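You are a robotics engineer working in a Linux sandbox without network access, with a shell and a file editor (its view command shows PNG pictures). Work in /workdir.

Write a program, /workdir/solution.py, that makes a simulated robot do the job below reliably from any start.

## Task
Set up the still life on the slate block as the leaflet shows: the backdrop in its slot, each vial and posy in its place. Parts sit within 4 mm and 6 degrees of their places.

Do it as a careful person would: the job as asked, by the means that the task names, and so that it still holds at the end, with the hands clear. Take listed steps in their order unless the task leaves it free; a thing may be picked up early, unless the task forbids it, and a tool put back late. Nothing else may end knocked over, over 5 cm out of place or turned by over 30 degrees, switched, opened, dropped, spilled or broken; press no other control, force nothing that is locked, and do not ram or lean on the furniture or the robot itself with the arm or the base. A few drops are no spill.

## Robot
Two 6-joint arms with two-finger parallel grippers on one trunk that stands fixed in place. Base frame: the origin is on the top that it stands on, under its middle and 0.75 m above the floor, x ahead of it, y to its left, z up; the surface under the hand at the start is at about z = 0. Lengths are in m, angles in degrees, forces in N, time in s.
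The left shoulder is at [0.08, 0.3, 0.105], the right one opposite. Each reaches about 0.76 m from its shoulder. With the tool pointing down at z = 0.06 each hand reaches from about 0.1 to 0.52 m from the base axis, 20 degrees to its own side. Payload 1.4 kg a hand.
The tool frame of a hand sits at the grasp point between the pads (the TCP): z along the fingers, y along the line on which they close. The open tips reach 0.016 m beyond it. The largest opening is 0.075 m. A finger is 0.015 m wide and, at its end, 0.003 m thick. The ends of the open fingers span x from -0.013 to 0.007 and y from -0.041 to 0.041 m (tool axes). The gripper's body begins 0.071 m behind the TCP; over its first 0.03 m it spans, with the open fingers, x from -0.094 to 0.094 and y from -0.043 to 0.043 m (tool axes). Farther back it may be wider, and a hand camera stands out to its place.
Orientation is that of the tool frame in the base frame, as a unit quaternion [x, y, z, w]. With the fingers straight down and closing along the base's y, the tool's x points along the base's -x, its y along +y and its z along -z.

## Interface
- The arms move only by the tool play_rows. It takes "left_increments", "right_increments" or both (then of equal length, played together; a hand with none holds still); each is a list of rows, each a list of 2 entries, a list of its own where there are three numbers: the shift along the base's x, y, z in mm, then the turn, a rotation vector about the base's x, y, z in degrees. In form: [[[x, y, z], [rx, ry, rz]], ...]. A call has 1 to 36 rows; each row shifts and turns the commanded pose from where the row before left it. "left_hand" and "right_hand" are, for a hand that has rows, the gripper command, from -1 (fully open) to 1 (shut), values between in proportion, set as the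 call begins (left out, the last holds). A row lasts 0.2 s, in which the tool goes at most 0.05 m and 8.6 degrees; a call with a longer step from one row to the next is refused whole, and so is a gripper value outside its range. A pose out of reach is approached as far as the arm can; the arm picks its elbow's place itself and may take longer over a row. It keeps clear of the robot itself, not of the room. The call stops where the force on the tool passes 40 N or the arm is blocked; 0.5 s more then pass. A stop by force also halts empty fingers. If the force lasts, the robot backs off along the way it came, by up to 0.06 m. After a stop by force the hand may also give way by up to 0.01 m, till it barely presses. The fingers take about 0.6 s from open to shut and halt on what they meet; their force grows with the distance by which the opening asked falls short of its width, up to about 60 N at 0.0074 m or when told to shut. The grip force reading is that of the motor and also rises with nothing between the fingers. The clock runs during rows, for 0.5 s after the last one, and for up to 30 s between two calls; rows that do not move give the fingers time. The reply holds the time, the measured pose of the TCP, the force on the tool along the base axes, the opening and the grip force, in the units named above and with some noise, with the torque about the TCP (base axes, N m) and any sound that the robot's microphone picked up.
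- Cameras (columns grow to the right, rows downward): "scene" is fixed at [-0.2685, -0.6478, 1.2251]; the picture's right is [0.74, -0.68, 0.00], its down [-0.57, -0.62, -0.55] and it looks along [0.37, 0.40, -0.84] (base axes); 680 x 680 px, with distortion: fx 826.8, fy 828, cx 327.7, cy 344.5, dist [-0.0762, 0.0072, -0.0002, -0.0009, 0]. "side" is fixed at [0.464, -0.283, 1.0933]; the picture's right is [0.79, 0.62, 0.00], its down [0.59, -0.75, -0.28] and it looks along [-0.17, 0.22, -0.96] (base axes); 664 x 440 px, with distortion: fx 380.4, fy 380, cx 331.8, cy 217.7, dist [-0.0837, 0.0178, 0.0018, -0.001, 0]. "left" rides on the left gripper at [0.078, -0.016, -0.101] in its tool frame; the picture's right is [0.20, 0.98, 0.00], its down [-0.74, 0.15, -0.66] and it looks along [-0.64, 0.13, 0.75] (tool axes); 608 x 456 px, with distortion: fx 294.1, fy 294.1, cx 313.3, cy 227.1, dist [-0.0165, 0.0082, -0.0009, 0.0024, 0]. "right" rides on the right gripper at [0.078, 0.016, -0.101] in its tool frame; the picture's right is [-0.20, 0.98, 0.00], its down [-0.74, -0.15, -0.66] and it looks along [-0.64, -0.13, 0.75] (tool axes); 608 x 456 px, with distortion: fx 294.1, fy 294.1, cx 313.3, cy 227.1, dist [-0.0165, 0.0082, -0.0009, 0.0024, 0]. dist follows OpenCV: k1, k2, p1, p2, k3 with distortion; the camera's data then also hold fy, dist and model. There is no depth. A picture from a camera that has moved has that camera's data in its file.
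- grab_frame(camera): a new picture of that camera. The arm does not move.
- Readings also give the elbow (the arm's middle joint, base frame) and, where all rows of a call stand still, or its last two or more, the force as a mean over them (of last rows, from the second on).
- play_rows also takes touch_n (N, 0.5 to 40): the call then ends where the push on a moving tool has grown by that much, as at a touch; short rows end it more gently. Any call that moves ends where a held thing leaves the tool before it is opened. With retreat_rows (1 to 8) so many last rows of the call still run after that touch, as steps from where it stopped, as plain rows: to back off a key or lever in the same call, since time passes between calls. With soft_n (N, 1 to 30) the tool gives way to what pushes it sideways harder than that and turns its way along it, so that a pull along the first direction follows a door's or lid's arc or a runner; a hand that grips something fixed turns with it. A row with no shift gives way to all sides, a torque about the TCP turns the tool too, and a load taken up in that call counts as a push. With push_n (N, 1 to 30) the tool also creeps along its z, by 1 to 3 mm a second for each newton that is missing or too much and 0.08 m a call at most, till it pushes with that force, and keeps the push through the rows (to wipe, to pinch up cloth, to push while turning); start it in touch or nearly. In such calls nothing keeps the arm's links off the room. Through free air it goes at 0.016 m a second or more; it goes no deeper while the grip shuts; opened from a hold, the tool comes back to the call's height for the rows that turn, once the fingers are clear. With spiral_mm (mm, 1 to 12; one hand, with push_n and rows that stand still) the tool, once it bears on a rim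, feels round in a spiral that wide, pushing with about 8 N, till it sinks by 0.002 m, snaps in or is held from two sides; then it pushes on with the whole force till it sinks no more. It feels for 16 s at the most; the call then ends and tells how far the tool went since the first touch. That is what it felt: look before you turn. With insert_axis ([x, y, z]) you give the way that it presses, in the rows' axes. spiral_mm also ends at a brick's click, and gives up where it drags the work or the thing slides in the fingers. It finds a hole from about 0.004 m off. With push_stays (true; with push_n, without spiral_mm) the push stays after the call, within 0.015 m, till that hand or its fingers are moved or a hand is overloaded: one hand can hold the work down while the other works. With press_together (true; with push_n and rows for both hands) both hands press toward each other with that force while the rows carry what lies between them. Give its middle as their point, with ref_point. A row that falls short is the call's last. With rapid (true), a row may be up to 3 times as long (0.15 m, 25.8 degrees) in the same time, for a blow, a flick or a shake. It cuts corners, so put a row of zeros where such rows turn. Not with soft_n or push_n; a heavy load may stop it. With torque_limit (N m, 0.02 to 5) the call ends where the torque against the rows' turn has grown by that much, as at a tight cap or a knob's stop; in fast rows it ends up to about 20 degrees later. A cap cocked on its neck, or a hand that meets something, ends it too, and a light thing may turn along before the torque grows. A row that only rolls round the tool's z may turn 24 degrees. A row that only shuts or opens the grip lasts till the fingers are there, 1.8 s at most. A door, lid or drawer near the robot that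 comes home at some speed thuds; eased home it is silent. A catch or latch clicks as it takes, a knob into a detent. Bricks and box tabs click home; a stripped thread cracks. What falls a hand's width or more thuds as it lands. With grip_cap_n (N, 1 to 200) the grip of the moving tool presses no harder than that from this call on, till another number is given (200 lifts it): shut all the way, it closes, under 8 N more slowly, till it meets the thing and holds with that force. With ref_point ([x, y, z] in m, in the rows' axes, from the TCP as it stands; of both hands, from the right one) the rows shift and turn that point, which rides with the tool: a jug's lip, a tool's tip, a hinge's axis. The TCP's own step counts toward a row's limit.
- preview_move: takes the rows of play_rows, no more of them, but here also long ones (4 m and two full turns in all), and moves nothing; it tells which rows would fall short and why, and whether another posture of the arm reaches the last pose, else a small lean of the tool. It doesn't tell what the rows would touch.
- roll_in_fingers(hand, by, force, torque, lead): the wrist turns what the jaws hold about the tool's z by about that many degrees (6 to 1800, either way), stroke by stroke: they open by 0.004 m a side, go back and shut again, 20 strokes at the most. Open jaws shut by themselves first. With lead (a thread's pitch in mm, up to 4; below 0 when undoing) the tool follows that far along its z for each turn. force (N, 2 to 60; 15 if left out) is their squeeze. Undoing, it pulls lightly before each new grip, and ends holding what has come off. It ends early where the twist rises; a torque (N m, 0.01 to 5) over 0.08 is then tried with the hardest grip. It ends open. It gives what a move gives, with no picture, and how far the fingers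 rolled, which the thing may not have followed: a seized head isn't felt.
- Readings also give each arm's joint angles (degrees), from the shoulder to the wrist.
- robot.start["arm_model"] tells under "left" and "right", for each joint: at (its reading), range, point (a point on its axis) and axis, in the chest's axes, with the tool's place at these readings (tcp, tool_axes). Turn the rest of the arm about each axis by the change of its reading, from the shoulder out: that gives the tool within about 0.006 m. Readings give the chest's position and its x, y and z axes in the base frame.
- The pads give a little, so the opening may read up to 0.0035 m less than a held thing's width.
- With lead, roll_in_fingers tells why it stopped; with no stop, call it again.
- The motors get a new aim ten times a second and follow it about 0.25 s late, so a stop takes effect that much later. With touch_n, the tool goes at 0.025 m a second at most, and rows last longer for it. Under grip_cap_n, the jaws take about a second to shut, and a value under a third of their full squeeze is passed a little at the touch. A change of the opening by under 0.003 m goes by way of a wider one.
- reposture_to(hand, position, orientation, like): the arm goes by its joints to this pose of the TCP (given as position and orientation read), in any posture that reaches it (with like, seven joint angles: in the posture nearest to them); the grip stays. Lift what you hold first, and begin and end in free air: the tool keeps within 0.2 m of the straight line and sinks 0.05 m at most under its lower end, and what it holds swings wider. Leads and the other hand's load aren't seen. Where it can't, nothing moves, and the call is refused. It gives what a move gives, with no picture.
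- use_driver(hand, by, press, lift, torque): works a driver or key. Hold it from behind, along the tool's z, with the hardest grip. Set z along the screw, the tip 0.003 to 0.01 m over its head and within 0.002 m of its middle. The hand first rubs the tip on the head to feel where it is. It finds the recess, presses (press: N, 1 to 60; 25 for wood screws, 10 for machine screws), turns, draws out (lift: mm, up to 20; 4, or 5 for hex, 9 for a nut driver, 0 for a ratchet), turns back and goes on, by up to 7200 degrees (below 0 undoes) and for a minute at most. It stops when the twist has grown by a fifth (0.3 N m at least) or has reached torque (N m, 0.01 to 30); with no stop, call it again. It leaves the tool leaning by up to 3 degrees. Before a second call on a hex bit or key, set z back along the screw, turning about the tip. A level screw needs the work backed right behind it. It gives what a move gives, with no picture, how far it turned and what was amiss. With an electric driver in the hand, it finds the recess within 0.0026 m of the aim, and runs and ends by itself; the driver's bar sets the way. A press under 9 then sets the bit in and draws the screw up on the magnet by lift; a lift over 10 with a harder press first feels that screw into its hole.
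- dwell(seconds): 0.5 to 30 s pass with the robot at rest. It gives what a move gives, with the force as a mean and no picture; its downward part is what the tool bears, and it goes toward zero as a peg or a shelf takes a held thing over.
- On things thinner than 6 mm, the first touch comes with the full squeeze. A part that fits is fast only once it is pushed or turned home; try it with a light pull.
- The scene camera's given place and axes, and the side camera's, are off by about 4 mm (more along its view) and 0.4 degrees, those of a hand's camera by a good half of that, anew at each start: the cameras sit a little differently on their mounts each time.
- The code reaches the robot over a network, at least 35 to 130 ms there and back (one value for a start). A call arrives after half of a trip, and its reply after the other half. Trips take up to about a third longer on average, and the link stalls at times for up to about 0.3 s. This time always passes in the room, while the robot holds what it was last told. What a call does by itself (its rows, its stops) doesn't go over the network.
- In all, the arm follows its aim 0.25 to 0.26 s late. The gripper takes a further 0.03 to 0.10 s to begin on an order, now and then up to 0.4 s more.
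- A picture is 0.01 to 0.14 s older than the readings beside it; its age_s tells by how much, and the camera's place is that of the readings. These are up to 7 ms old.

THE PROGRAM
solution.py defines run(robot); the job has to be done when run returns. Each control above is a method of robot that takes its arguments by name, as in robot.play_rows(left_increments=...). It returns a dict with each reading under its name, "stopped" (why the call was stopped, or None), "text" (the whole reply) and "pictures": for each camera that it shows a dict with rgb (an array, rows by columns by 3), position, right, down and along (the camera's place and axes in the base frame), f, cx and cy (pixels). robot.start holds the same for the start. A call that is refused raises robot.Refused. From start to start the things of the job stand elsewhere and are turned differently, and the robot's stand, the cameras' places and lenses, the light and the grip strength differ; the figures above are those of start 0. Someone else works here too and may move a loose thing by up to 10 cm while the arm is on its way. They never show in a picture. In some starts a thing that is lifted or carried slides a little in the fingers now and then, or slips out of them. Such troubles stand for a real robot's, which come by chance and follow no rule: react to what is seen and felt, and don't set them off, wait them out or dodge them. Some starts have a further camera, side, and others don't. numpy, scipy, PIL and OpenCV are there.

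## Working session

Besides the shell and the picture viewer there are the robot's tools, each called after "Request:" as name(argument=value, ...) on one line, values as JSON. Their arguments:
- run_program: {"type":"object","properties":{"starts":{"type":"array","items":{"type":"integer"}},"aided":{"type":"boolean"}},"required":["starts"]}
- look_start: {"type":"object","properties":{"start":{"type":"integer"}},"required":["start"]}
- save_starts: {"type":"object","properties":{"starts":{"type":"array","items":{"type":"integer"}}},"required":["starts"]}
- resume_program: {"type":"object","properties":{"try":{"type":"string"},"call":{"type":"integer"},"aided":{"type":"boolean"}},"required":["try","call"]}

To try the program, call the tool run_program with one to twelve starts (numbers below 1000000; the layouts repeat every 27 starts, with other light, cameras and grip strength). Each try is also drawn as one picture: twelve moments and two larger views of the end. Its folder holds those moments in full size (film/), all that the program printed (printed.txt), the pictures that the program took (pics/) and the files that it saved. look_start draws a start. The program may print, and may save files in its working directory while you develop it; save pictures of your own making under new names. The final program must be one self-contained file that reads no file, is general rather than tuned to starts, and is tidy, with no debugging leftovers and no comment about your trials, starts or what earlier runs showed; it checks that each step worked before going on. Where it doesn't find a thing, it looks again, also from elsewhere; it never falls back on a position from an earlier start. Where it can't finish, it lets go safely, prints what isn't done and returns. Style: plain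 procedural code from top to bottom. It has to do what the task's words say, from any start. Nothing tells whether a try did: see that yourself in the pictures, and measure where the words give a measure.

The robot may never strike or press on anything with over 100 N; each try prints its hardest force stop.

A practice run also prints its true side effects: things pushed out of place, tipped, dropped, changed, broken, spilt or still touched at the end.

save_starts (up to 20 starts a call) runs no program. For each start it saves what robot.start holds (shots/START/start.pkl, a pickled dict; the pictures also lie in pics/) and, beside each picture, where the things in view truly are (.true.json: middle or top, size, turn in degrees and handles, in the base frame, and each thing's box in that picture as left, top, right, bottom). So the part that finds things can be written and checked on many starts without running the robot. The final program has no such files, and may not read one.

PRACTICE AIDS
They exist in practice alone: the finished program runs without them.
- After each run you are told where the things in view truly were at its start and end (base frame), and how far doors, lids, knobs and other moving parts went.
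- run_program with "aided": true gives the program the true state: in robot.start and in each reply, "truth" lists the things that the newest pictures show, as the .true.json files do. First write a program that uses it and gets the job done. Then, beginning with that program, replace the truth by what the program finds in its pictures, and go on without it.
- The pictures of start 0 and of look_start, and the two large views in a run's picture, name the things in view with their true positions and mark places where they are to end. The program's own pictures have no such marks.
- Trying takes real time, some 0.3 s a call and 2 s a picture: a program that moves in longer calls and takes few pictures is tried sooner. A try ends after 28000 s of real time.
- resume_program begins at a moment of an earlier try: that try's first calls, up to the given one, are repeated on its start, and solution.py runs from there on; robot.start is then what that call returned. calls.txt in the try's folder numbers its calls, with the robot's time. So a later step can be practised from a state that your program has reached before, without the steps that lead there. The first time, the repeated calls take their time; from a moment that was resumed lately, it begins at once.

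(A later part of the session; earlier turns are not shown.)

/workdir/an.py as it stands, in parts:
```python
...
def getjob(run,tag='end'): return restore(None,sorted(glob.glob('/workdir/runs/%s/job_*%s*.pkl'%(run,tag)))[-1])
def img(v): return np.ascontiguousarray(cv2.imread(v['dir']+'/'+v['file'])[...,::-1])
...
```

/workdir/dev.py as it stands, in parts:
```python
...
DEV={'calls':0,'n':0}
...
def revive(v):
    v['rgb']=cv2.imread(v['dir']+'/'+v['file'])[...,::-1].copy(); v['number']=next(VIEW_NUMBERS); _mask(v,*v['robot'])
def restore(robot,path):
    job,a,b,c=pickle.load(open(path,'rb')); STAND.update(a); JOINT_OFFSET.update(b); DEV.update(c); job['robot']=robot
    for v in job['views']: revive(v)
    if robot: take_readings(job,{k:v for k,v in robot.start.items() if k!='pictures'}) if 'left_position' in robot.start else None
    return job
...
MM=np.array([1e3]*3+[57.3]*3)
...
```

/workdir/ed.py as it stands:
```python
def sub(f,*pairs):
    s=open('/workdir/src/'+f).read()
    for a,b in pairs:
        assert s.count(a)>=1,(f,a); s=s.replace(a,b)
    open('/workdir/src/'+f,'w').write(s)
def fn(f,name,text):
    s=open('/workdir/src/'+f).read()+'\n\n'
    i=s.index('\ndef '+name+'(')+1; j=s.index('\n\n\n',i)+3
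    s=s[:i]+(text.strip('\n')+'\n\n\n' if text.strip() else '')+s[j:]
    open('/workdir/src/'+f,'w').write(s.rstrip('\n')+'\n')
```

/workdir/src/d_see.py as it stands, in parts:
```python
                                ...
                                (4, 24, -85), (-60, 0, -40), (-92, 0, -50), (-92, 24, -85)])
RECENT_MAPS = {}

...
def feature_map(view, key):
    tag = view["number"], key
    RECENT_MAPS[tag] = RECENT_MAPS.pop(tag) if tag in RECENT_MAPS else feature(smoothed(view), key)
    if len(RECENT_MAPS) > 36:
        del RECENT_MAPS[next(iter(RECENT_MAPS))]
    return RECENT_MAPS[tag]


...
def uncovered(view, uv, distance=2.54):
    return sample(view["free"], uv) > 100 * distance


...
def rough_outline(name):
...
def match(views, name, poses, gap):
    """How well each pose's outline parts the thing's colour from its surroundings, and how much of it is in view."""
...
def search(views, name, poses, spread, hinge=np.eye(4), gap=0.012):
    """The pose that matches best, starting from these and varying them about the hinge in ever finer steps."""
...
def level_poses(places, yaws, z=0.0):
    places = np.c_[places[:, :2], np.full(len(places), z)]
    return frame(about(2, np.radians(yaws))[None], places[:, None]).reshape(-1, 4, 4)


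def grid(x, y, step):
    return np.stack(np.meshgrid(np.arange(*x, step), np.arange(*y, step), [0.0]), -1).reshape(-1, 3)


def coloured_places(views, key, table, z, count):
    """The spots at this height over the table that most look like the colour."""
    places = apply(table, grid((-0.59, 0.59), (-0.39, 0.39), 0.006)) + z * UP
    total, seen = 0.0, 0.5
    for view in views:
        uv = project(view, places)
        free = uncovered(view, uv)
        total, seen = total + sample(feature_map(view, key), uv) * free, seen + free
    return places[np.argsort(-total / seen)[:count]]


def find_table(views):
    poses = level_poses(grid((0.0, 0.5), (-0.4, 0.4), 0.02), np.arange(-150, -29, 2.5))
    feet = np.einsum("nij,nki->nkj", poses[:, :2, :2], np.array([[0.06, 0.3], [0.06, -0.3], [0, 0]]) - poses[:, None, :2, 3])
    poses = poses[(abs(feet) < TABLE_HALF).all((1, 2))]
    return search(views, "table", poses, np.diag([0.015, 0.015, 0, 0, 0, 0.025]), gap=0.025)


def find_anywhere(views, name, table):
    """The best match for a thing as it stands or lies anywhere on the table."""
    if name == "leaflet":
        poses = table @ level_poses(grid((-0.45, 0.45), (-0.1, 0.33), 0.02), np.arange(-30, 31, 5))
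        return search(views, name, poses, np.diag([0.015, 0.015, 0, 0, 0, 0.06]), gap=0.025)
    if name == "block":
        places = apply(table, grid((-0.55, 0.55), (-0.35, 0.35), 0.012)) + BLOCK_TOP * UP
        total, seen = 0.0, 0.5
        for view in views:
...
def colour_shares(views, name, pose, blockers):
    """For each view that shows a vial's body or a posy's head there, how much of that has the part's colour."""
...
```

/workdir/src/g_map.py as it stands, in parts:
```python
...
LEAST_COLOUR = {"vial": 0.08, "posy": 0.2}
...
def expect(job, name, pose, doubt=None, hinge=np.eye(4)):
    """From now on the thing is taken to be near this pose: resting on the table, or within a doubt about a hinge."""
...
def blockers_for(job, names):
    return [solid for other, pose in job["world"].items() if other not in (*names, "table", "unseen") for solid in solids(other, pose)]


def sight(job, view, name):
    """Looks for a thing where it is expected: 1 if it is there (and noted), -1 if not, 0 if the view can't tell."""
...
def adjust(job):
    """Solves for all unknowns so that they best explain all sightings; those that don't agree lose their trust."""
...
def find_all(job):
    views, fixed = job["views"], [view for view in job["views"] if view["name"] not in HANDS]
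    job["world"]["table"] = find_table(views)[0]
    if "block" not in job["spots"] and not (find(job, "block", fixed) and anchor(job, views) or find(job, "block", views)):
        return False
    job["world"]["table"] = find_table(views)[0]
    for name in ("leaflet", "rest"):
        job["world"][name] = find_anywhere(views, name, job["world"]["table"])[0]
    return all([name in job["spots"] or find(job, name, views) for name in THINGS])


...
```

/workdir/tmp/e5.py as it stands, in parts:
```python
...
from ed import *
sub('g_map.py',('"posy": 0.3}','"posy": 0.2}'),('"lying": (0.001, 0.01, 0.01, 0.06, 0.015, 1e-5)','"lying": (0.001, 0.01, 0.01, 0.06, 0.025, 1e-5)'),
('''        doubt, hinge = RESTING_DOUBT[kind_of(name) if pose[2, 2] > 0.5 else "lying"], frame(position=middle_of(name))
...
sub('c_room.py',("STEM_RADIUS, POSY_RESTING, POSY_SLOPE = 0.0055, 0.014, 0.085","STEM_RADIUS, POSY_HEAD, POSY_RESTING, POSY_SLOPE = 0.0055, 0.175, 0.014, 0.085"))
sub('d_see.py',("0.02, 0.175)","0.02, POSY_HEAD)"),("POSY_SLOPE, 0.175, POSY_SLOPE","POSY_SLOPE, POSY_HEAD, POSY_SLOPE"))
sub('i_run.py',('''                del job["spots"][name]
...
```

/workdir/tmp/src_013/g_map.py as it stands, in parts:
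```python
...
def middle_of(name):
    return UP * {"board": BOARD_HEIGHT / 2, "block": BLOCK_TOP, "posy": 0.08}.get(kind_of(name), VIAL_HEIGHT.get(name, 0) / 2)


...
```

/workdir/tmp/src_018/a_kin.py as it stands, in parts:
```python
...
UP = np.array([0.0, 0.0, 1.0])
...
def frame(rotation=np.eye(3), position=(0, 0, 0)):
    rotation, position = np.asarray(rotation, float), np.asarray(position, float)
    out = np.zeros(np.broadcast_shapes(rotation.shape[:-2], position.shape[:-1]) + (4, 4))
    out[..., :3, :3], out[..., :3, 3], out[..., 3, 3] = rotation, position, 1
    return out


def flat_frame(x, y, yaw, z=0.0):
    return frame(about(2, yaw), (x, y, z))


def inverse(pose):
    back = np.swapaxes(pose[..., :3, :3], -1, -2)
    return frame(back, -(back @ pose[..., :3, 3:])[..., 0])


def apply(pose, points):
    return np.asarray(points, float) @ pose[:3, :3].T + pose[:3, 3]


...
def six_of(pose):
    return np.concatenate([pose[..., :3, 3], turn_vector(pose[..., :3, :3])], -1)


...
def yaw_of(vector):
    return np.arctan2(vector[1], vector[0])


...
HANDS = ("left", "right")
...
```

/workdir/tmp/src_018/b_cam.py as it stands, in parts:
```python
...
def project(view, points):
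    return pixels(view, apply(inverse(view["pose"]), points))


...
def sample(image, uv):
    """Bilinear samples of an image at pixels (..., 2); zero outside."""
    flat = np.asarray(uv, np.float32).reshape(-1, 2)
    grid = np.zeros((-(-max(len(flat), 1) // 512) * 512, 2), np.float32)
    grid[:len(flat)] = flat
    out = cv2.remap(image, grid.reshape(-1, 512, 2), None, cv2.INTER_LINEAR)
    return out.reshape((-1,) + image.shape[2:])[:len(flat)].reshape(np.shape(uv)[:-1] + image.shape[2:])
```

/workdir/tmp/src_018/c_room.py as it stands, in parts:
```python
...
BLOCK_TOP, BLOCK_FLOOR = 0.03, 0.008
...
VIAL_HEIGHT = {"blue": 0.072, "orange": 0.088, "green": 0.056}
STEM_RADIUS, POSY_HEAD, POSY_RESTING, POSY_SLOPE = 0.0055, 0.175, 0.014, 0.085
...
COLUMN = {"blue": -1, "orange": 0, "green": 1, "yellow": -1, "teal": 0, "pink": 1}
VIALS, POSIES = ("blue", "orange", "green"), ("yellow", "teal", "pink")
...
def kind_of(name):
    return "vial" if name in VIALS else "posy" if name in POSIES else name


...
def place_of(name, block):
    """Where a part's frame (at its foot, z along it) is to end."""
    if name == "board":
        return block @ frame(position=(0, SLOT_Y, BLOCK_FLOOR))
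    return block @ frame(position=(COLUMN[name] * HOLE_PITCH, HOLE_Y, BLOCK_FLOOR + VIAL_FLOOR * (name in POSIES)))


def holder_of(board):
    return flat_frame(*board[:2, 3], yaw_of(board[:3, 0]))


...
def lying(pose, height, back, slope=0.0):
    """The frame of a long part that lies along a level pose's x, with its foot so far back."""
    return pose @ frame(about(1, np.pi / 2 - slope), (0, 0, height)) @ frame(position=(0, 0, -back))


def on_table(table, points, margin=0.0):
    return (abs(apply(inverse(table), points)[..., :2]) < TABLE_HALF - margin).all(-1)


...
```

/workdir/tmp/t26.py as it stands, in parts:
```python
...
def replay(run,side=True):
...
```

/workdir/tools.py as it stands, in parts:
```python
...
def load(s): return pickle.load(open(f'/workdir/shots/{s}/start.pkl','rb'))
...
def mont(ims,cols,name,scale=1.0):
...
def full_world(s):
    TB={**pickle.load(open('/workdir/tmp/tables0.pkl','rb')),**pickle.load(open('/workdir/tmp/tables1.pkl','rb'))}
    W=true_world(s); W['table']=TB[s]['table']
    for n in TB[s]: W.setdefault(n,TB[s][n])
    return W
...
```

```bash
cd /workdir && cat > tmp/t30.py <<'E'
__name__='x'
exec(open('/workdir/tmp/t26.py').read())
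log=print
job=replay('016_start51')
T=job['world']['table']; ref=getjob('016_start51','cal')
for k in range(5):
    p,s=find_anywhere(job['views'],'board',T); print(p[:3,3]*1000,np.degrees(yaw_of(p[:3,0])),s)
P=ref['world']['board']; print(P[:3,3]*1000,np.degrees(yaw_of(P[:3,0])),[match(job['views'],'board',P[None],g)[0] for g in (.015,.008,.004)])
pl=coloured_places(job['views'],'wood',T,.015,700); print((np.linalg.norm(pl-P[:3,3],axis=1)<.05).sum(),np.linalg.norm(pl-P[:3,3],axis=1).min())
E
python tmp/t30.py | cut -c1-200
```

```text
    try block [ 273. -244.    0.] [0. 0. 1.] [1, 1, 1, 1, 1, 1] 851
    try board [-209.  -68.    6.] [0.01 0.01 1.  ] [0, -1, 0, 0, -1, 0, 0, 0, 0, 0, 0, 0] 0
    try blue [387.  14.   0.] [0. 0. 1.] [-1, 1, -1, -1, 1, 1, 0, -1, -1, 1, -1, 0] 48
    try orange [114. 129.   0.] [0. 0. 1.] [1, 1, 1, 1, 1, 0, 0, 1, 1, 1, 0, 0] 443
    try green [246. -86.   0.] [0. 0. 1.] [1, 1, 1, 1, 1, 0, 0, 1, 1, 1, 0, 0] 342
    try yellow [ 361. -340.   20.] [ 0.54 -0.84  0.  ] [1, 1, 1, 1, 1, 0, 0, 0, 1, 1, 0, 1] 471
    try teal [ 479. -265.   20.] [ 0.55 -0.84  0.  ] [1, 1, 1, 1, 1, 0, 0, 0, 0, 1, 1, 1] 483
    try pink [ 420. -302.   20.] [ 0.55 -0.83  0.  ] [1, 1, 1, 1, 1, 0, 0, 0, 0, 1, 0, 1] 420
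016_start51 False [0.7 1.3 0.4] [ 0.9 -0.4  0. ] ['board', 'blue', 1, 0, 1, 4, 4] ['6/6', '9/9'] cpu 18
[-310.28   28.72    6.  ] 40.13944338980334 0.31700654551873797
[-309.94   28.7     5.95] 40.44972207432863 0.31946179523966667
[-310.57   29.      6.02] 40.77712652571239 0.3198309934217166
[-310.01   28.9     5.96] 40.85604653936566 0.32012469628277945
[-309.91   28.78    5.97] 40.59817926944925 0.3198769922349967
[255.93  36.01   6.24] 131.83989988763182 [array([0.37]), array([0.35]), array([0.25])]
140 0.009385944475912315
```

```bash
cd /workdir && cat > tmp/t30.py <<'E'
exec(open('/workdir/an.py').read())
job=getjob('016_start51','cal')
P=flat_frame(-.31,.029,np.radians(40.5)); P[2,3]=.006
ims=[]
for k in (4,5):
    v=DEV['views'][k-1]; im=img(v)
    for Q in (P,job['world']['board']):
        for p in project(v,apply(Q,np.vstack([s[0] for s in rough_outline('board')]))): cv2.circle(im,tuple(p.astype(int).tolist()),2,(255,0,0),-1)
    out=np.zeros((680,680,3),np.uint8); h,w=min(680,im.shape[0]),min(680,im.shape[1]); out[:h,:w]=im[:h,:w]; ims.append(out)
mont(ims,2,'ov.png')
E
python tmp/t30.py | cut -c1-200
```

```text
(no output)
```

View /workdir/tmp/ov.png

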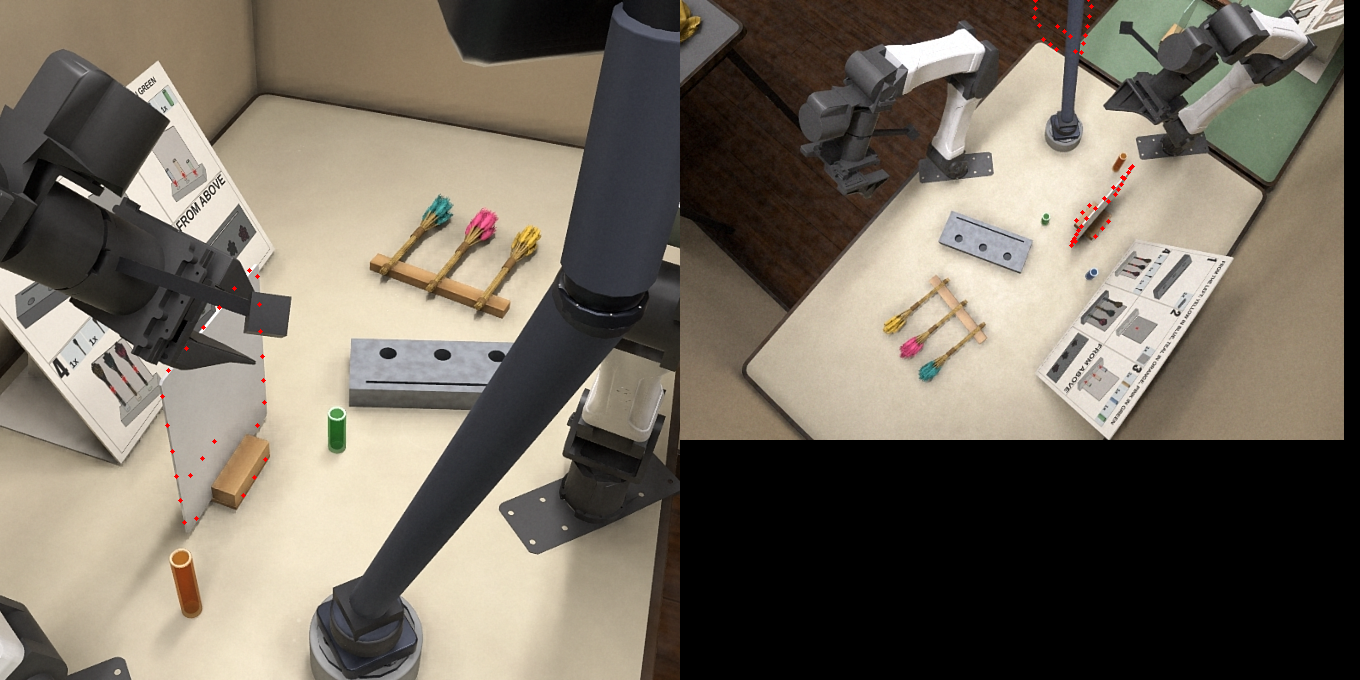

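```bash
cd /workdir && sed -n 1,200p tools.py | grep -n "def full_world" -A14; cat > tmp/t32.py <<'E'
exec(open('/workdir/an.py').read())
from tools import full_world
for p in sorted(glob.glob('/workdir/runs/01[4-9]*/job_*cal.pkl'))[int(sys.argv[1])::2]:
    job=restore(None,p); s=int(p.split('/')[3].split('start')[1]); W=full_world(s%27)
    V=[v for v in DEV['views'] if v['call']<=20]
    for v in V:
        revive(v); v['seated']=set(); v['pose']=v['read']
    e=lambda T:(six_of(inverse(W['table'])@T)*MM)[[0,1,5]].round()
    a,b=find_table([v for v in V if v['call']==0]),find_table(V)
    c,d=find_table([v for v in V if v['call']==0 and v['name']!='side']),find_table([v for v in V if v['name']!='side'])
    print(s,'final',e(job['world']['table']),'first',e(a[0]),'%.2f'%a[1],'all',e(b[0]),'%.2f'%b[1],'true %.2f'%match(V,'table',W['table'][None],.006)[0][0],'| noside',e(c[0]),e(d[0]),'%.2f'%d[1],flush=True)
E
(OMP_NUM_THREADS=1 python tmp/t32.py 0 > tmp/o0.txt & OMP_NUM_THREADS=1 python tmp/t32.py 1 > tmp/o1.txt; wait); cat tmp/o0.txt tmp/o1.txt | tr -s ' ' | cut -c1-200
```

```text
46:def full_world(s):
47-    TB={**pickle.load(open('/workdir/tmp/tables0.pkl','rb')),**pickle.load(open('/workdir/tmp/tables1.pkl','rb'))}
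48-    W=true_world(s); W['table']=TB[s]['table']
49-    for n in TB[s]: W.setdefault(n,TB[s][n])
50-    return W
51-np.set_printoptions(precision=2,suppress=True,linewidth=190)
0 final [13. -5. 0.] first [-0. 1. -0.] 0.49 all [6. 3. 1.] 0.42 true 0.53 | noside [-3. 10. -0.] [-0. 16. 0.] 0.41
11 final [-2. -7. -0.] first [-2. 1. -0.] 0.54 all [-3. -2. 0.] 0.55 true 0.56 | noside [ -4. -12. -2.] [-11. -12. -2.] 0.40
26 final [ 9. -4. -0.] first [0. 1. 0.] 0.42 all [ 0. 3. -0.] 0.45 true 0.46 | noside [19. 16. 0.] [13. 20. -0.] 0.32
6 final [11. -0. 1.] first [-0. -0. -0.] 0.37 all [-1. -0. 0.] 0.35 true 0.38 | noside [ 5. 12. 1.] [ 4. 11. 1.] 0.40
30 final [ 1. -7. 0.] first [-1. -0. -0.] 0.43 all [-1. -0. -0.] 0.47 true 0.51 | noside [6. 1. 0.] [17. -8. 0.] 0.30
33 final [4. 2. 1.] first [ 4. -2. 0.] 0.45 all [ 9. -4. 1.] 0.49 true 0.38 | noside [16. -2. 1.] [19. -9. 3.] 0.30
35 final [ 5. -6. 0.] first [ 4. -4. 0.] 0.48 all [ 5. -4. 0.] 0.53 true 0.46 | noside [-13. 11. 1.] [-13. 8. 0.] 0.45
52 final [ 5. 0. -1.] first [ 2. -1. -1.] 0.47 all [ 2. -2. -1.] 0.48 true 0.44 | noside [ 1. -10. -1.] [ 3. -5. -1.] 0.35
35 final [ 5. -7. 0.] first [ 4. -4. 0.] 0.48 all [ 4. -4. 0.] 0.53 true 0.46 | noside [-3. 9. 0.] [5. 9. 0.] 0.41
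58 final [7. 6. 0.] first [ 7. 5. -0.] 0.45 all [7. 1. 0.] 0.47 true 0.44 | noside [ 9. 3. -0.] [19. -2. 1.] 0.26
61 final [-7. 7. -0.] first [-15. 7. -0.] 0.52 all [-14. 7. -0.] 0.48 true 0.23 | noside [-19. -0. -1.] [-14. -2. -1.] 0.52
79 final [ 4. 0. -1.] first [-9. 2. -1.] 0.47 all [-9. 2. -1.] 0.51 true 0.40 | noside [-13. 1. -1.] [-9. 2. -1.] 0.49
1 final [6. 7. 1.] first [1. 2. 0.] 0.42 all [1. 3. 0.] 0.47 true 0.50 | noside [ 7. -6. -2.] [9. 6. 1.] 0.40
14 final [10. -3. -1.] first [-2. -1. -0.] 0.46 all [-4. 0. -0.] 0.48 true 0.49 | noside [ 3. -1. 0.] [-10. -2. -1.] 0.38
4 final [12. 5. 1.] first [-0. 2. -0.] 0.31 all [-1. -1. -0.] 0.29 true 0.39 | noside [ 8. 97. 1.] [12. -0. 2.] 0.30
28 final [ 8. 10. 1.] first [-6. 7. 1.] 0.42 all [-6. 6. 1.] 0.44 true 0.34 | noside [ 7. 15. -1.] [9. 6. 0.] 0.30
31 final [10. 9. 0.] first [ 4. 4. -0.] 0.44 all [ 4. 4. -0.] 0.47 true 0.38 | noside [-136. -201. 6.] [-428. -7. -3.] 0.25
34 final [ 3. 8. -1.] first [-9. 10. -0.] 0.43 all [-8. 10. -0.] 0.41 true 0.29 | noside [ 1. 19. -1.] [-6. 22. -1.] 0.37
51 final [11. -8. 1.] first [ 2. -14. -0.] 0.45 all [ 3. -14. -0.] 0.45 true 0.30 | noside [ -0. -10. -1.] [ -3. -23. -0.] 0.28
34 final [ 3. 8. -1.] first [-9. 9. -0.] 0.43 all [-7. 12. -0.] 0.40 true 0.28 | noside [ 1. 19. -1.] [-6. 23. -1.] 0.38
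55 final [7. 9. 0.] first [0. 2. 0.] 0.53 all [0. 2. 0.] 0.59 true 0.63 | noside [-0. 3. 0.] [-0. 2. 0.] 0.54
60 final [10. 1. 1.] first [-2. -7. 1.] 0.45 all [-1. -7. 1.] 0.47 true 0.41 | noside [ 28. -112. 5.] [13. -6. 1.] 0.26
62 final [ 3. -2. -0.] first [-10. -5. 0.] 0.49 all [-6. -4. -0.] 0.57 true 0.38 | noside [ -6. -12. -0.] [ -8. -17. -1.] 0.51
```

```bash
cd /workdir && cat > tmp/t30.py <<'E'
exec(open('/workdir/an.py').read())
job=getjob('016_start31','cal')
V=[v for v in DEV['views'] if v['call']<=20 and v['name']!='side']
for v in V: revive(v); v['seated']=set()
print('calibrated',find_table(V)[1],(six_of(inverse(job['world']['table'])@find_table(V)[0])*MM).round(),match(V,'table',job['world']['table'][None],.006)[0])
for v in V: v['pose']=v['read']
T,s=find_table(V); print(s,match(V,'table',job['world']['table'][None],.006)[0],match(V,'table',job['world']['table'][None],.025)[0],match(V,'table',T[None],.025)[0])
ims=[]
for v in [V[0]]+[v for v in V if v['name'] in HANDS]:
    im=img(v)
    for Q,c in ((T,(255,0,0)),(job['world']['table'],(0,255,0))):
        for p in project(v,apply(Q,np.vstack([s[0] for s in rough_outline('table')]))): cv2.circle(im,tuple(p.astype(int).tolist()),4,c,-1)
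    out=np.zeros((680,680,3),np.uint8); h,w=min(680,im.shape[0]),min(680,im.shape[1]); out[:h,:w]=im[:h,:w]; ims.append(cv2.resize(out,(380,380),interpolation=cv2.INTER_AREA))
mont(ims,4,'ov.png')
E
python tmp/t30.py | cut -c1-200
```

```text
calibrated 0.44061605746929466 [ 3. -5.  0.  0.  0. -1.] [0.45]
0.2873484293619792 [0.19] [0.25] [0.35]
```

View /workdir/tmp/ov.png

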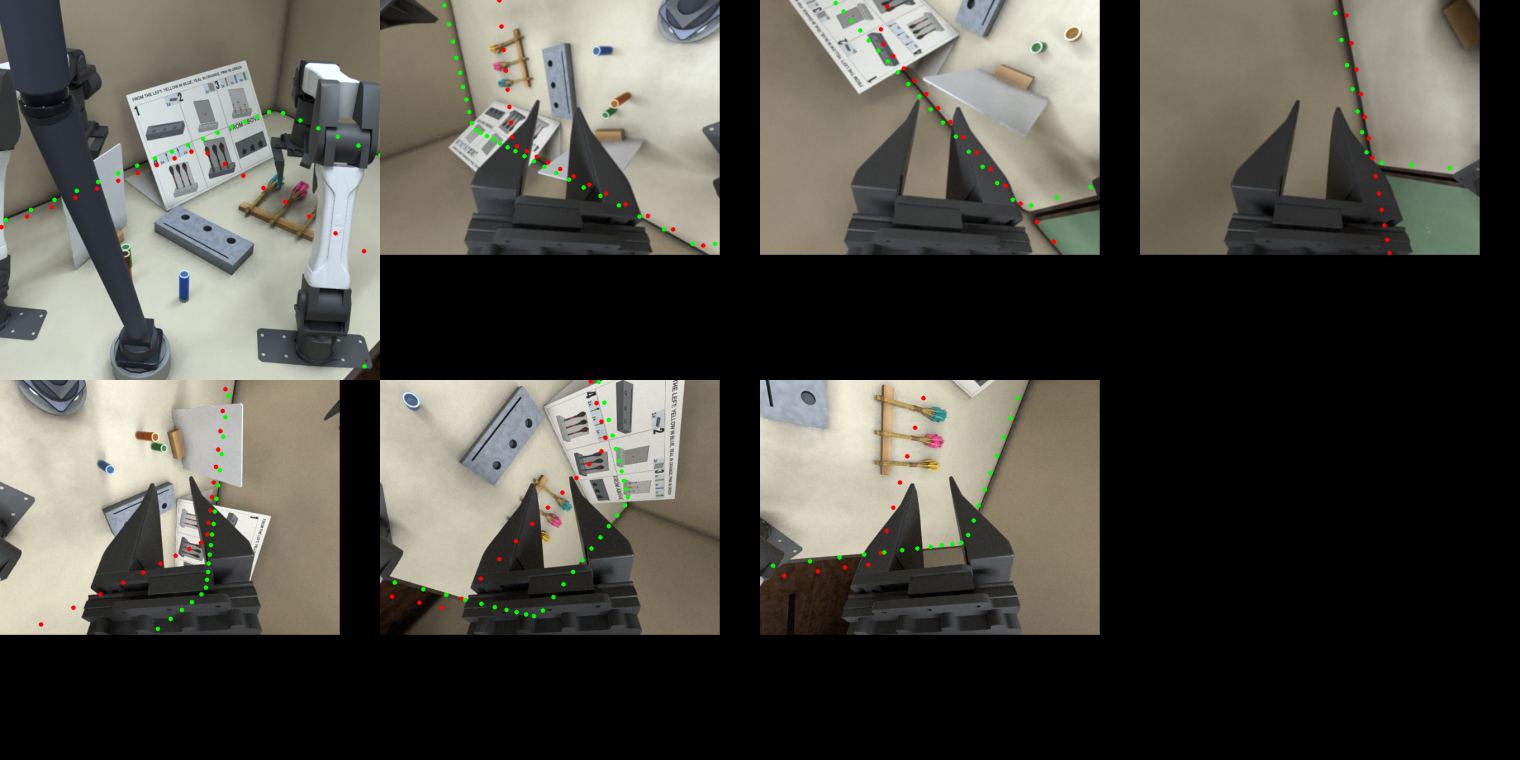

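```bash
cd /workdir && python - <<'E'
from ed import *
fn('d_see.py','coloured_places','''
def coloured_places(views, key, table, z, count):
    """The spots at this height over the table that most look like the colour."""
    places = grid(*WORKSPACE, 0.006)
    places = places[on_table(table, places)] + z * UP
    total, seen = 0.0, 0.5
    for view in views:
        uv = project(view, places)
        free = uncovered(view, uv)
        total, seen = total + sample(feature_map(view, key), uv) * free, seen + free
    return places[np.argsort(-total / seen)[:count]]


def slate_places(views):
    """The spots that are bluer and darker than most."""
    places = grid(*WORKSPACE, 0.012) + BLOCK_TOP * UP
    places = places[np.linalg.norm(places, axis=1) < 0.7]
    total, seen = 0.0, 0.5
    for view in views:
        uv = project(view, places)
        free = uncovered(view, uv)
        slate = sample(feature_map(view, "pale"), uv) + 0.3 * sample(feature_map(view, "dark"), uv)
        if free.any():
            total, seen = total + np.clip(slate - np.median(slate[free]), 0, 1.5) * free, seen + free
    return places[np.argsort(-total / seen)[:900]]
''')
fn('d_see.py','find_anywhere','''
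def likely_poses(views, name, table):
    """Poses from which to search for a thing as it stands or lies on the table, how far to vary them, and how coarsely."""
    if name == "leaflet":
        poses = table @ level_poses(grid((-0.45, 0.45), (-0.1, 0.33), 0.02), np.arange(-30, 31, 5))
        return poses, (0.015, 0.015, 0, 0, 0, 0.06), 0.025
    if name == "block":
        return level_poses(slate_places(views), np.arange(0, 360, 8)), (0.008, 0.008, 0, 0, 0, 0.08), 0.012
    if name == "board":
        places = coloured_places(views, "wood", table, 0.015, 700)[:, None] + grid((-0.03, 0.04), (-0.03, 0.04), 0.01)
        places = 0.012 * np.unique(np.round(places.reshape(-1, 3) / 0.012), axis=0)
        return level_poses(places, np.arange(0, 180, 7.5), 0.006), (0.008, 0.008, 0, 0.01, 0, 0.08), 0.015
    if name == "rest":
        poses = level_poses(coloured_places(views, "wood", table, 0.014, 600), np.arange(0, 180, 5))
        return poses, (0.005, 0.008, 0, 0, 0, 0.05), 0.012
    if name in VIALS:
        return level_poses(coloured_places(views, name, table, VIAL_HEIGHT[name] / 2, 400), [0]), (0.005, 0.005, 0, 0, 0, 0), 0.012
    poses = level_poses(coloured_places(views, name, table, 0.022, 120), np.arange(0, 360, 3))
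    return lying(poses, 0.02, POSY_HEAD), (0, 0.005, 0.008, 0.04, 0, 0), 0.012


def find_anywhere(views, name, table):
    """The best matches for a thing, one after the other, each away from those before."""
    poses, spread, gap = likely_poses(views, name, table)
    while len(poses):
        pose = search(views, name, poses, np.diag(spread), frame(position=0.12 * UP * (name in POSIES)), gap)[0]
        yield pose
        poses = poses[np.linalg.norm(apply(poses, (0.05, 0, 0)) - apply(pose, (0.05, 0, 0)), axis=-1) > 0.06]
''')
sub('d_see.py',('RECENT_MAPS = {}','WORKSPACE = (-0.05, 0.8), (-0.9, 0.9)\nRECENT_MAPS = {}'))
fn('g_map.py','find','''
def try_pose(job, name, views, pose, doubt=None):
    """How well the views bear out a thing in a pose (below 0 if they don't), and the job as it would then stand."""
    trial = dict(job, world=dict(job["world"]), spots=dict(job["spots"]), sightings=[])
    expect(trial, name, pose, doubt)
    if name == "block":
        trial["world"].update({part: place_of(part, pose) for part in job["done"]})
    if name == "board" and doubt is None:
        trial["world"]["holder"] = holder_of(pose)
    if name in COLUMN:
        shares = colour_shares(views, name, pose, blockers_for(trial, [name]))
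        if shares.sum() <= LEAST_COLOUR[kind_of(name)] * len(shares):
            return -1, trial
    verdicts = [sight(trial, view, name) for view in views]
    votes = list({view["number"] if view["name"] in HANDS else view["name"]: verdict
                  for view, verdict in zip(views, verdicts) if verdict}.values())
    log("    try", name, (pose[:3, 3] * 1000).round(), pose[:3, 2], verdicts)  # DEV
    if votes and sum(votes) >= 0:
        job["hunches"][name] = apply(pose, middle_of(name))
    if sum(votes) <= 0 or votes.count(1) < (1 if pose is job["world"].get(name) else 2):
        return -1, trial
    return sum(note["hits"] for note in trial["sightings"]) * votes.count(1) / len(votes), trial


def find(job, name, views, more=()):
    """Searches the views for a thing anywhere on the table or in further poses; the one whose outline fits best counts."""
    trials = [try_pose(job, name, views, pose, doubt) for pose, doubt in more]
    for pose in itertools.islice(find_anywhere(views, name, job["world"]["table"]), 3):
        trials.append(try_pose(job, name, views, pose))
        merit, best = max(trials, key=lambda trial: trial[0])
        if merit >= 0:
            job.update(best, sightings=job["sightings"] + best["sightings"])
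            adjust(job)
            return True
    return False
''')
sub('g_map.py',('job["world"][name] = find_anywhere(views, name, job["world"]["table"])[0]','job["world"][name] = next(find_anywhere(views, name, job["world"]["table"]))'))
E
grep -n "def apply" -A6 src/a_kin.py; grep -n find_anywhere src/*.py | cut -c1-120
(OMP_NUM_THREADS=1 timeout 570 python tmp/t26.py '016*' '018*' '014*' > tmp/o0.txt 2>&1 & OMP_NUM_THREADS=1 timeout 570 python tmp/t26.py '016*' '018*' '014*' noside > tmp/o1.txt 2>&1; wait); cat tmp/o0.txt tmp/o1.txt | tr -s ' ' | cut -c1-200
```

```text
43:def apply(pose, points):
44-    return np.asarray(points, float) @ pose[:3, :3].T + pose[:3, 3]
45-
46-
47-def shifted(pose, offset):
48-    return frame(pose[..., :3, :3], pose[..., :3, 3] + offset)
49-
src/d_see.py:315:def find_anywhere(views, name, table):
src/g_map.py:192:    for pose in itertools.islice(find_anywhere(views, name, job["world"]["table"]), 3):
src/g_map.py:305:        job["world"][name] = next(find_anywhere(views, name, job["world"]["table"]))
014_start0 True [ 0. 0.5 -0. ] [-0.2 0.2 -0.4] [1, 0, 0, 0, 2, 1, 2] ['8/8', '15/15'] cpu 14
014_start1 True [-0. 0.2 0.2] [ 0.6 -0.2 0. ] [0, 0, 0, 0, 2, 1, 3] ['9/9', '11/11'] cpu 21
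014_start11 True [ 1.2 0.4 -0.1] [ 0.3 0. -0.6] [0, 1, 1, 0, 6, 2, 4] ['12/12', '11/11'] cpu 18
014_start14 True [ 0.6 0.1 -0.1] [ 0.4 -0.2 -0.2] [0, 1, 1, 1, 1, 1, 3] ['8/8', '16/16'] cpu 24
014_start26 True [ 0.9 -0.4 0.2] [-0.3 0.4 -0.5] [0, 0, 0, 0, 1, 2, 2] ['13/13', '11/12'] cpu 22
014_start4 True [ 0.4 -0.3 0.3] [ 0.2 -0.9 0.3] [0, 1, 0, 0, 3, 2, 2] ['11/11', '12/12'] cpu 16
014_start6 True [-0. 0.6 -0.3] [ 1.4 -0. 0.1] [1, 1, 1, 0, 4, 3, 6] ['10/10', '15/15'] cpu 18
016_start28 True [ 0.4 0.3 -0.1] [ 0.7 -0.5 0.2] [1, 0, 0, 0, 2, 6, 5] ['9/9', '11/11'] cpu 18
016_start30 True [1. 0.1 0.7] [-2.8 1.2 -1.5] [1, 3, 3, 1, 4, 1, 3] ['6/8', '10/11'] cpu 15
016_start31 True [0.3 0. 0.2] [ 0.7 -0.7 0.2] [0, 0, 0, 0, 1, 4, 3] ['11/11', '11/12'] cpu 16
016_start33 True [0.2 0.1 0. ] [ 0.7 -0.1 -0. ] [0, 0, 0, 0, 1, 4, 9] ['10/10', '16/16'] cpu 18
016_start34 True [0.5 0.3 0.1] [ 0.2 -0.6 0.3] [0, 0, 0, 0, 1, 2, 1] ['8/8', '13/13'] cpu 18
016_start35 True [ 1.1 0.3 -0.3] [ 0.5 -0.7 0.2] [0, 1, 0, 0, 3, 1, 0] ['11/11', '14/14'] cpu 20
Traceback (most recent call last):
 File "/workdir/tmp/t26.py", line 22, in <module>
 for d in sorted(sum((glob.glob('/workdir/runs/%s/job_*cal.pkl'%a) for a in sys.argv[1:]),[])): replay(d.split('/')[3],side)
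 ~~~~~~^^^^^^^^^^^^^^^^^^^^^^
 File "/workdir/tmp/t26.py", line 14, in replay
 job['world']['unseen']=np.eye(4); t=time.process_time(); ok=find_all(job)
 ~~~~~~~~^^^^^
 File "/workdir/src/g_map.py", line 306, in find_all
 return all([name in job["spots"] or find(job, name, views) for name in THINGS])
 ~~~~^^^^^^^^^^^^^^^^^^
 File "/workdir/src/g_map.py", line 192, in find
 for pose in itertools.islice(find_anywhere(views, name, job["world"]["table"]), 3):
 ~~~~~~~~~~~~~~~~^^^^^^^^^^^^^^^^^^^^^^^^^^^^^^^^^^^^^^^^^^^^^^^^^^^^^^
 File "/workdir/src/d_see.py", line 321, in find_anywhere
 poses = poses[np.linalg.norm(apply(poses, (0.05, 0, 0)) - apply(pose, (0.05, 0, 0)), axis=-1) > 0.06]
 ~~~~~^^^^^^^^^^^^^^^^^^^^^
 File "/workdir/src/a_kin.py", line 44, in apply
 return np.asarray(points, float) @ pose[:3, :3].T + pose[:3, 3]
 ~~~~~~~~~~~~~~~~~~~~~~~~~~~~~~~~~~~~~~~~~~~^~~~~~~~~~~~~
ValueError: operands could not be broadcast together with shapes (4,3) (3,4) 
Traceback (most recent call last):
 File "/workdir/tmp/t26.py", line 22, in <module>
 for d in sorted(sum((glob.glob('/workdir/runs/%s/job_*cal.pkl'%a) for a in sys.argv[1:]),[])): replay(d.split('/')[3],side)
 ~~~~~~^^^^^^^^^^^^^^^^^^^^^^
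 File "/workdir/tmp/t26.py", line 14, in replay
 job['world']['unseen']=np.eye(4); t=time.process_time(); ok=find_all(job)
 ~~~~~~~~^^^^^
 File "/workdir/src/g_map.py", line 301, in find_all
 if "block" not in job["spots"] and not (find(job, "block", fixed) and anchor(job, views) or find(job, "block", views)):
 ~~~~^^^^^^^^^^^^^^^^^^^^^
 File "/workdir/src/g_map.py", line 192, in find
 for pose in itertools.islice(find_anywhere(views, name, job["world"]["table"]), 3):
 ~~~~~~~~~~~~~~~~^^^^^^^^^^^^^^^^^^^^^^^^^^^^^^^^^^^^^^^^^^^^^^^^^^^^^^
 File "/workdir/src/d_see.py", line 321, in find_anywhere
 poses = poses[np.linalg.norm(apply(poses, (0.05, 0, 0)) - apply(pose, (0.05, 0, 0)), axis=-1) > 0.06]
 ~~~~~^^^^^^^^^^^^^^^^^^^^^
 File "/workdir/src/a_kin.py", line 44, in apply
 return np.asarray(points, float) @ pose[:3, :3].T + pose[:3, 3]
 ~~~~~~~~~~~~~~~~~~~~~~~~~~~~~~~~~~~~~~~~~~~^~~~~~~~~~~~~
ValueError: operands could not be broadcast together with shapes (4,3) (3,4) 
```

```bash
cd /workdir && python - <<'E'
from ed import *
sub('d_see.py',('np.linalg.norm(apply(poses, (0.05, 0, 0)) - apply(pose, (0.05, 0, 0)), axis=-1) > 0.06','np.linalg.norm((poses - pose) @ [0.05, 0, 0, 1], axis=1) > 0.06'))
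E
(OMP_NUM_THREADS=1 timeout 570 python tmp/t26.py '016_start5*' '018*'  > tmp/o0.txt 2>&1; OMP_NUM_THREADS=1 timeout 300 python tmp/t26.py '014*' noside >> tmp/o0.txt 2>&1 ) & OMP_NUM_THREADS=1 timeout 570 python tmp/t26.py '016*' '018*' noside > tmp/o1.txt 2>&1; wait; cat tmp/o0.txt tmp/o1.txt | tr -s ' ' | cut -c1-200
```

```text
016_start51 True [1.2 0.2 0. ] [ 0.9 -0.5 0.1] [0, 0, 0, 0, 1, 3, 4] ['9/9', '12/12'] cpu 21
016_start52 True [0.1 0.6 0.3] [ 0.9 -0.9 0.5] [1, 0, 1, 1, 2, 2, 3] ['10/10', '14/14'] cpu 14
018_start55 True [-0. -0. 0.4] [ 1. -0.2 0.7] [1, 0, 0, 0, 4, 1, 3] ['9/9', '11/11'] cpu 14
018_start58 True [ 0.6 -0.1 0.1] [ 0.7 -0.7 0.3] [0, 0, 1, 1, 3, 3, 4] ['10/11', '11/12'] cpu 13
018_start60 True [-0.2 0.1 0.1] [ 1.5 -0.4 0.4] [89, 89, 89, 89, 87, 88, 88] ['9/10', '14/14'] cpu 12
018_start61 True [ 1.2 -0.1 0.3] [ 0.2 -0.4 0.4] [1, 1, 0, 0, 1, 3, 3] ['7/8', '13/13'] cpu 12
018_start62 True [ 0.9 0.3 -0.2] [ 0.9 -0.3 -0.1] [0, 1, 1, 0, 1, 0, 0] ['10/10', '14/14'] cpu 13
018_start79 True [0. 0. 0.2] [ 1.3 -0.3 0.2] [0, 3, 0, 1, 2, 2, 1] ['10/10', '14/14'] cpu 13
014_start0 True [-0.1 0.6 0.1] [-0.2 0.1 -0.4] [1, 0, 0, 0, 1, 1, 1] ['8/9', '13/15'] cpu 12
014_start1 True [-0. 0.2 0.1] [ 0.6 -0.2 -0. ] [1, 0, 0, 0, 2, 1, 2] ['9/9', '11/11'] cpu 18
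014_start11 True [ 1.2 0.4 -0.2] [ 0.3 0.1 -0.7] [0, 1, 1, 0, 1, 6, 6] ['12/12', '11/11'] cpu 16
014_start14 True [ 0.7 -0.2 0.2] [ 0.4 -0.3 -0. ] [1, 1, 1, 0, 1, 1, 4] ['6/7', '16/16'] cpu 13
014_start26 True [ 0.9 -0.4 0.2] [-0.2 0.3 -0.5] [0, 0, 0, 0, 1, 2, 2] ['13/13', '12/12'] cpu 14
014_start4 True [ 0.3 -0.3 0.3] [ 0.2 -0.7 0.3] [1, 0, 0, 1, 6, 2, 3] ['11/11', '11/11'] cpu 17
014_start6 True [ 0. 0.6 -0.4] [ 1.6 -0.1 0.1] [1, 0, 1, 1, 4, 4, 7] ['10/10', '15/15'] cpu 14
016_start28 True [ 0.4 0.4 -0.2] [ 0.5 -0.5 0.2] [1, 0, 0, 0, 1, 3, 1] ['9/9', '10/11'] cpu 18
016_start30 True [ 0.5 0.6 -0.3] [-3.4 1.5 -1. ] [2, 1, 1, 1, 1, 3, 3] ['10/10', '10/12'] cpu 17
016_start31 True [0.3 0. 0.2] [ 0.7 -0.6 0.1] [1, 0, 1, 0, 1, 4, 5] ['11/11', '11/12'] cpu 12
016_start33 True [ 0.1 0.3 -0.1] [ 0.7 -0.2 -0.2] [0, 0, 0, 0, 2, 4, 5] ['10/10', '15/16'] cpu 14
016_start34 True [0.2 0.3 0.2] [ 0.2 -0.5 0.3] [0, 1, 0, 0, 2, 1, 3] ['8/8', '12/13'] cpu 11
016_start35 True [ 1.1 0.3 -0.3] [ 0.5 -0.7 0.2] [1, 1, 0, 0, 4, 0, 0] ['11/11', '13/13'] cpu 12
016_start51 False [1.2 0.2 0.1] [ 0.9 -0.5 0.1] [0, 'blue', 0, 0, 0, 6, 5] ['8/8', '12/12'] cpu 12
016_start52 True [0.1 0.5 0.4] [ 0.9 -0.9 0.5] [1, 1, 1, 1, 5, 4, 6] ['10/10', '14/14'] cpu 13
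018_start55 True [ 0.1 -0.3 0.5] [ 1. -0.3 0.7] [1, 1, 1, 1, 1, 1, 4] ['8/9', '10/11'] cpu 11
018_start58 True [ 0.3 -0.2 0.3] [ 0.7 -0.7 0.4] [1, 0, 1, 2, 2, 2, 3] ['11/11', '12/12'] cpu 13
018_start60 False [-0.2 -0.3 0.3] [ 1.5 -0.8 0.8] ['board', 89, 89, 89, 156, 87, 'pink'] ['7/7', '11/11'] cpu 18
018_start61 True [ 1.4 -0.1 0.4] [ 0.2 -0.3 0.5] [1, 1, 1, 0, 2, 3, 3] ['7/8', '13/13'] cpu 15
018_start62 True [ 1. 0.6 -0.4] [ 0.9 -0.3 -0.1] [0, 1, 1, 0, 1, 1, 1] ['11/11', '14/14'] cpu 15
018_start79 True [ 0.1 -0. 0.2] [ 1.4 -0.1 0.1] [1, 1, 1, 1, 2, 1, 2] ['10/10', '14/14'] cpu 12
```

```bash
cd /workdir && cat > tmp/t30.py <<'E'
__name__='x'
exec(open('/workdir/tmp/t26.py').read())
log=print
for k in range(2):
  job=replay('018_start60',False)
  ref=pickle.load(open(glob.glob('/workdir/runs/018_start60/job_*cal.pkl')[0],'rb'))[0]
  print('table',(six_of(inverse(ref['world']['table'])@job['world']['table'])*MM).round())
E
python tmp/t30.py | cut -c1-200
```

```text
    try block [ 341. -278.    0.] [0. 0. 1.] [1, 1, 1]
    try block [ 293. -316.    0.] [0. 0. 1.] [1, 1, 1]
    try block [ 388. -240.    0.] [0. 0. 1.] [1, 1, 1]
    try block [ 338. -279.    0.] [0. 0. 1.] [1, 1, 1, 0, 0, 1, 1, 1, 1]
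    try board [ -87. -342.    6.] [-0.01  0.    1.  ] [-1, 0, -1, 0, 0, 0, -1, 0, 0]
    try board [  18. -319.    6.] [ 0.   -0.01  1.  ] [-1, 0, 0, 0, 0, 0, -1, 0, 0]
    try board [ -63. -259.    6.] [ 0. -0.  1.] [-1, 0, -1, 0, 0, 0, -1, 0, 0]
    try blue [198. -50.   0.] [0. 0. 1.] [1, 1, 0, 0, 0, 1, 1, 0, 0]
    try orange [242.  47.   0.] [0. 0. 1.] [1, 1, 1, 1, 0, 1, 0, 0, 0]
    try green [304. -96.   0.] [0. 0. 1.] [1, 1, 1, 0, 0, 0, 1, 1, 0]
    try teal [ 565. -248.   20.] [ 0.88 -0.47  0.  ] [1, 1, 1, 0, 0, 0, 1, 1, 1]
    try pink [ 533. -310.   20.] [ 0.88 -0.47  0.  ] [1, 1, 1, 0, 0, 0, 1, 1, 1]
018_start60 False [-0.   0.2  0.1] [ 1.5 -0.1  0.4] ['board', 89, 89, 89, 'yellow', 88, 88] ['7/7', '10/10'] cpu 17
table [-3. -1.  0.  0.  0.  0.]
    try block [ 341. -278.    0.] [0. 0. 1.] [1, 1, 1]
    try block [ 293. -316.    0.] [0. 0. 1.] [1, 1, 1]
    try block [ 388. -240.    0.] [0. 0. 1.] [1, 1, 1]
    try block [ 338. -279.    0.] [0. 0. 1.] [1, 1, 1, 0, 0, 1, 1, 1, 1]
    try board [ -88. -342.    6.] [-0.  0.  1.] [-1, 0, -1, 0, 0, 0, -1, 0, 0]
    try board [  18. -319.    6.] [ 0.   -0.01  1.  ] [-1, 0, 0, 0, 0, 0, -1, 0, 0]
    try board [ -44. -344.    6.] [-0.01  0.01  1.  ] [-1, 0, 0, 0, 0, 0, -1, 0, 0]
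    try blue [198. -50.   0.] [0. 0. 1.] [1, 1, 0, 0, 0, 1, 1, 1, 0]
    try orange [240.  50.   0.] [0. 0. 1.] [1, 1, 1, 1, 0, 1, 0, 0, 0]
    try green [303. -96.   0.] [0. 0. 1.] [1, 1, 1, 0, 0, 0, 1, 1, 0]
    try yellow [ 501. -368.   20.] [ 0.85 -0.52  0.  ] [0, 1, 1, 0, 0, 0, 1, 1, 1]
    try teal [ 566. -248.   20.] [ 0.88 -0.48  0.  ] [1, 1, 1, 0, 0, 0, 1, 1, 1]
    try pink [ 534. -310.   20.] [ 0.88 -0.47  0.  ] [1, 1, 1, 0, 0, 0, 1, 1, 1]
018_start60 False [-0.1  0.3 -0.1] [ 1.4 -0.4  0.4] ['board', 89, 89, 89, 88, 87, 88] ['8/8', '13/13'] cpu 14
table [-3. -1.  0.  0.  0.  0.]
```

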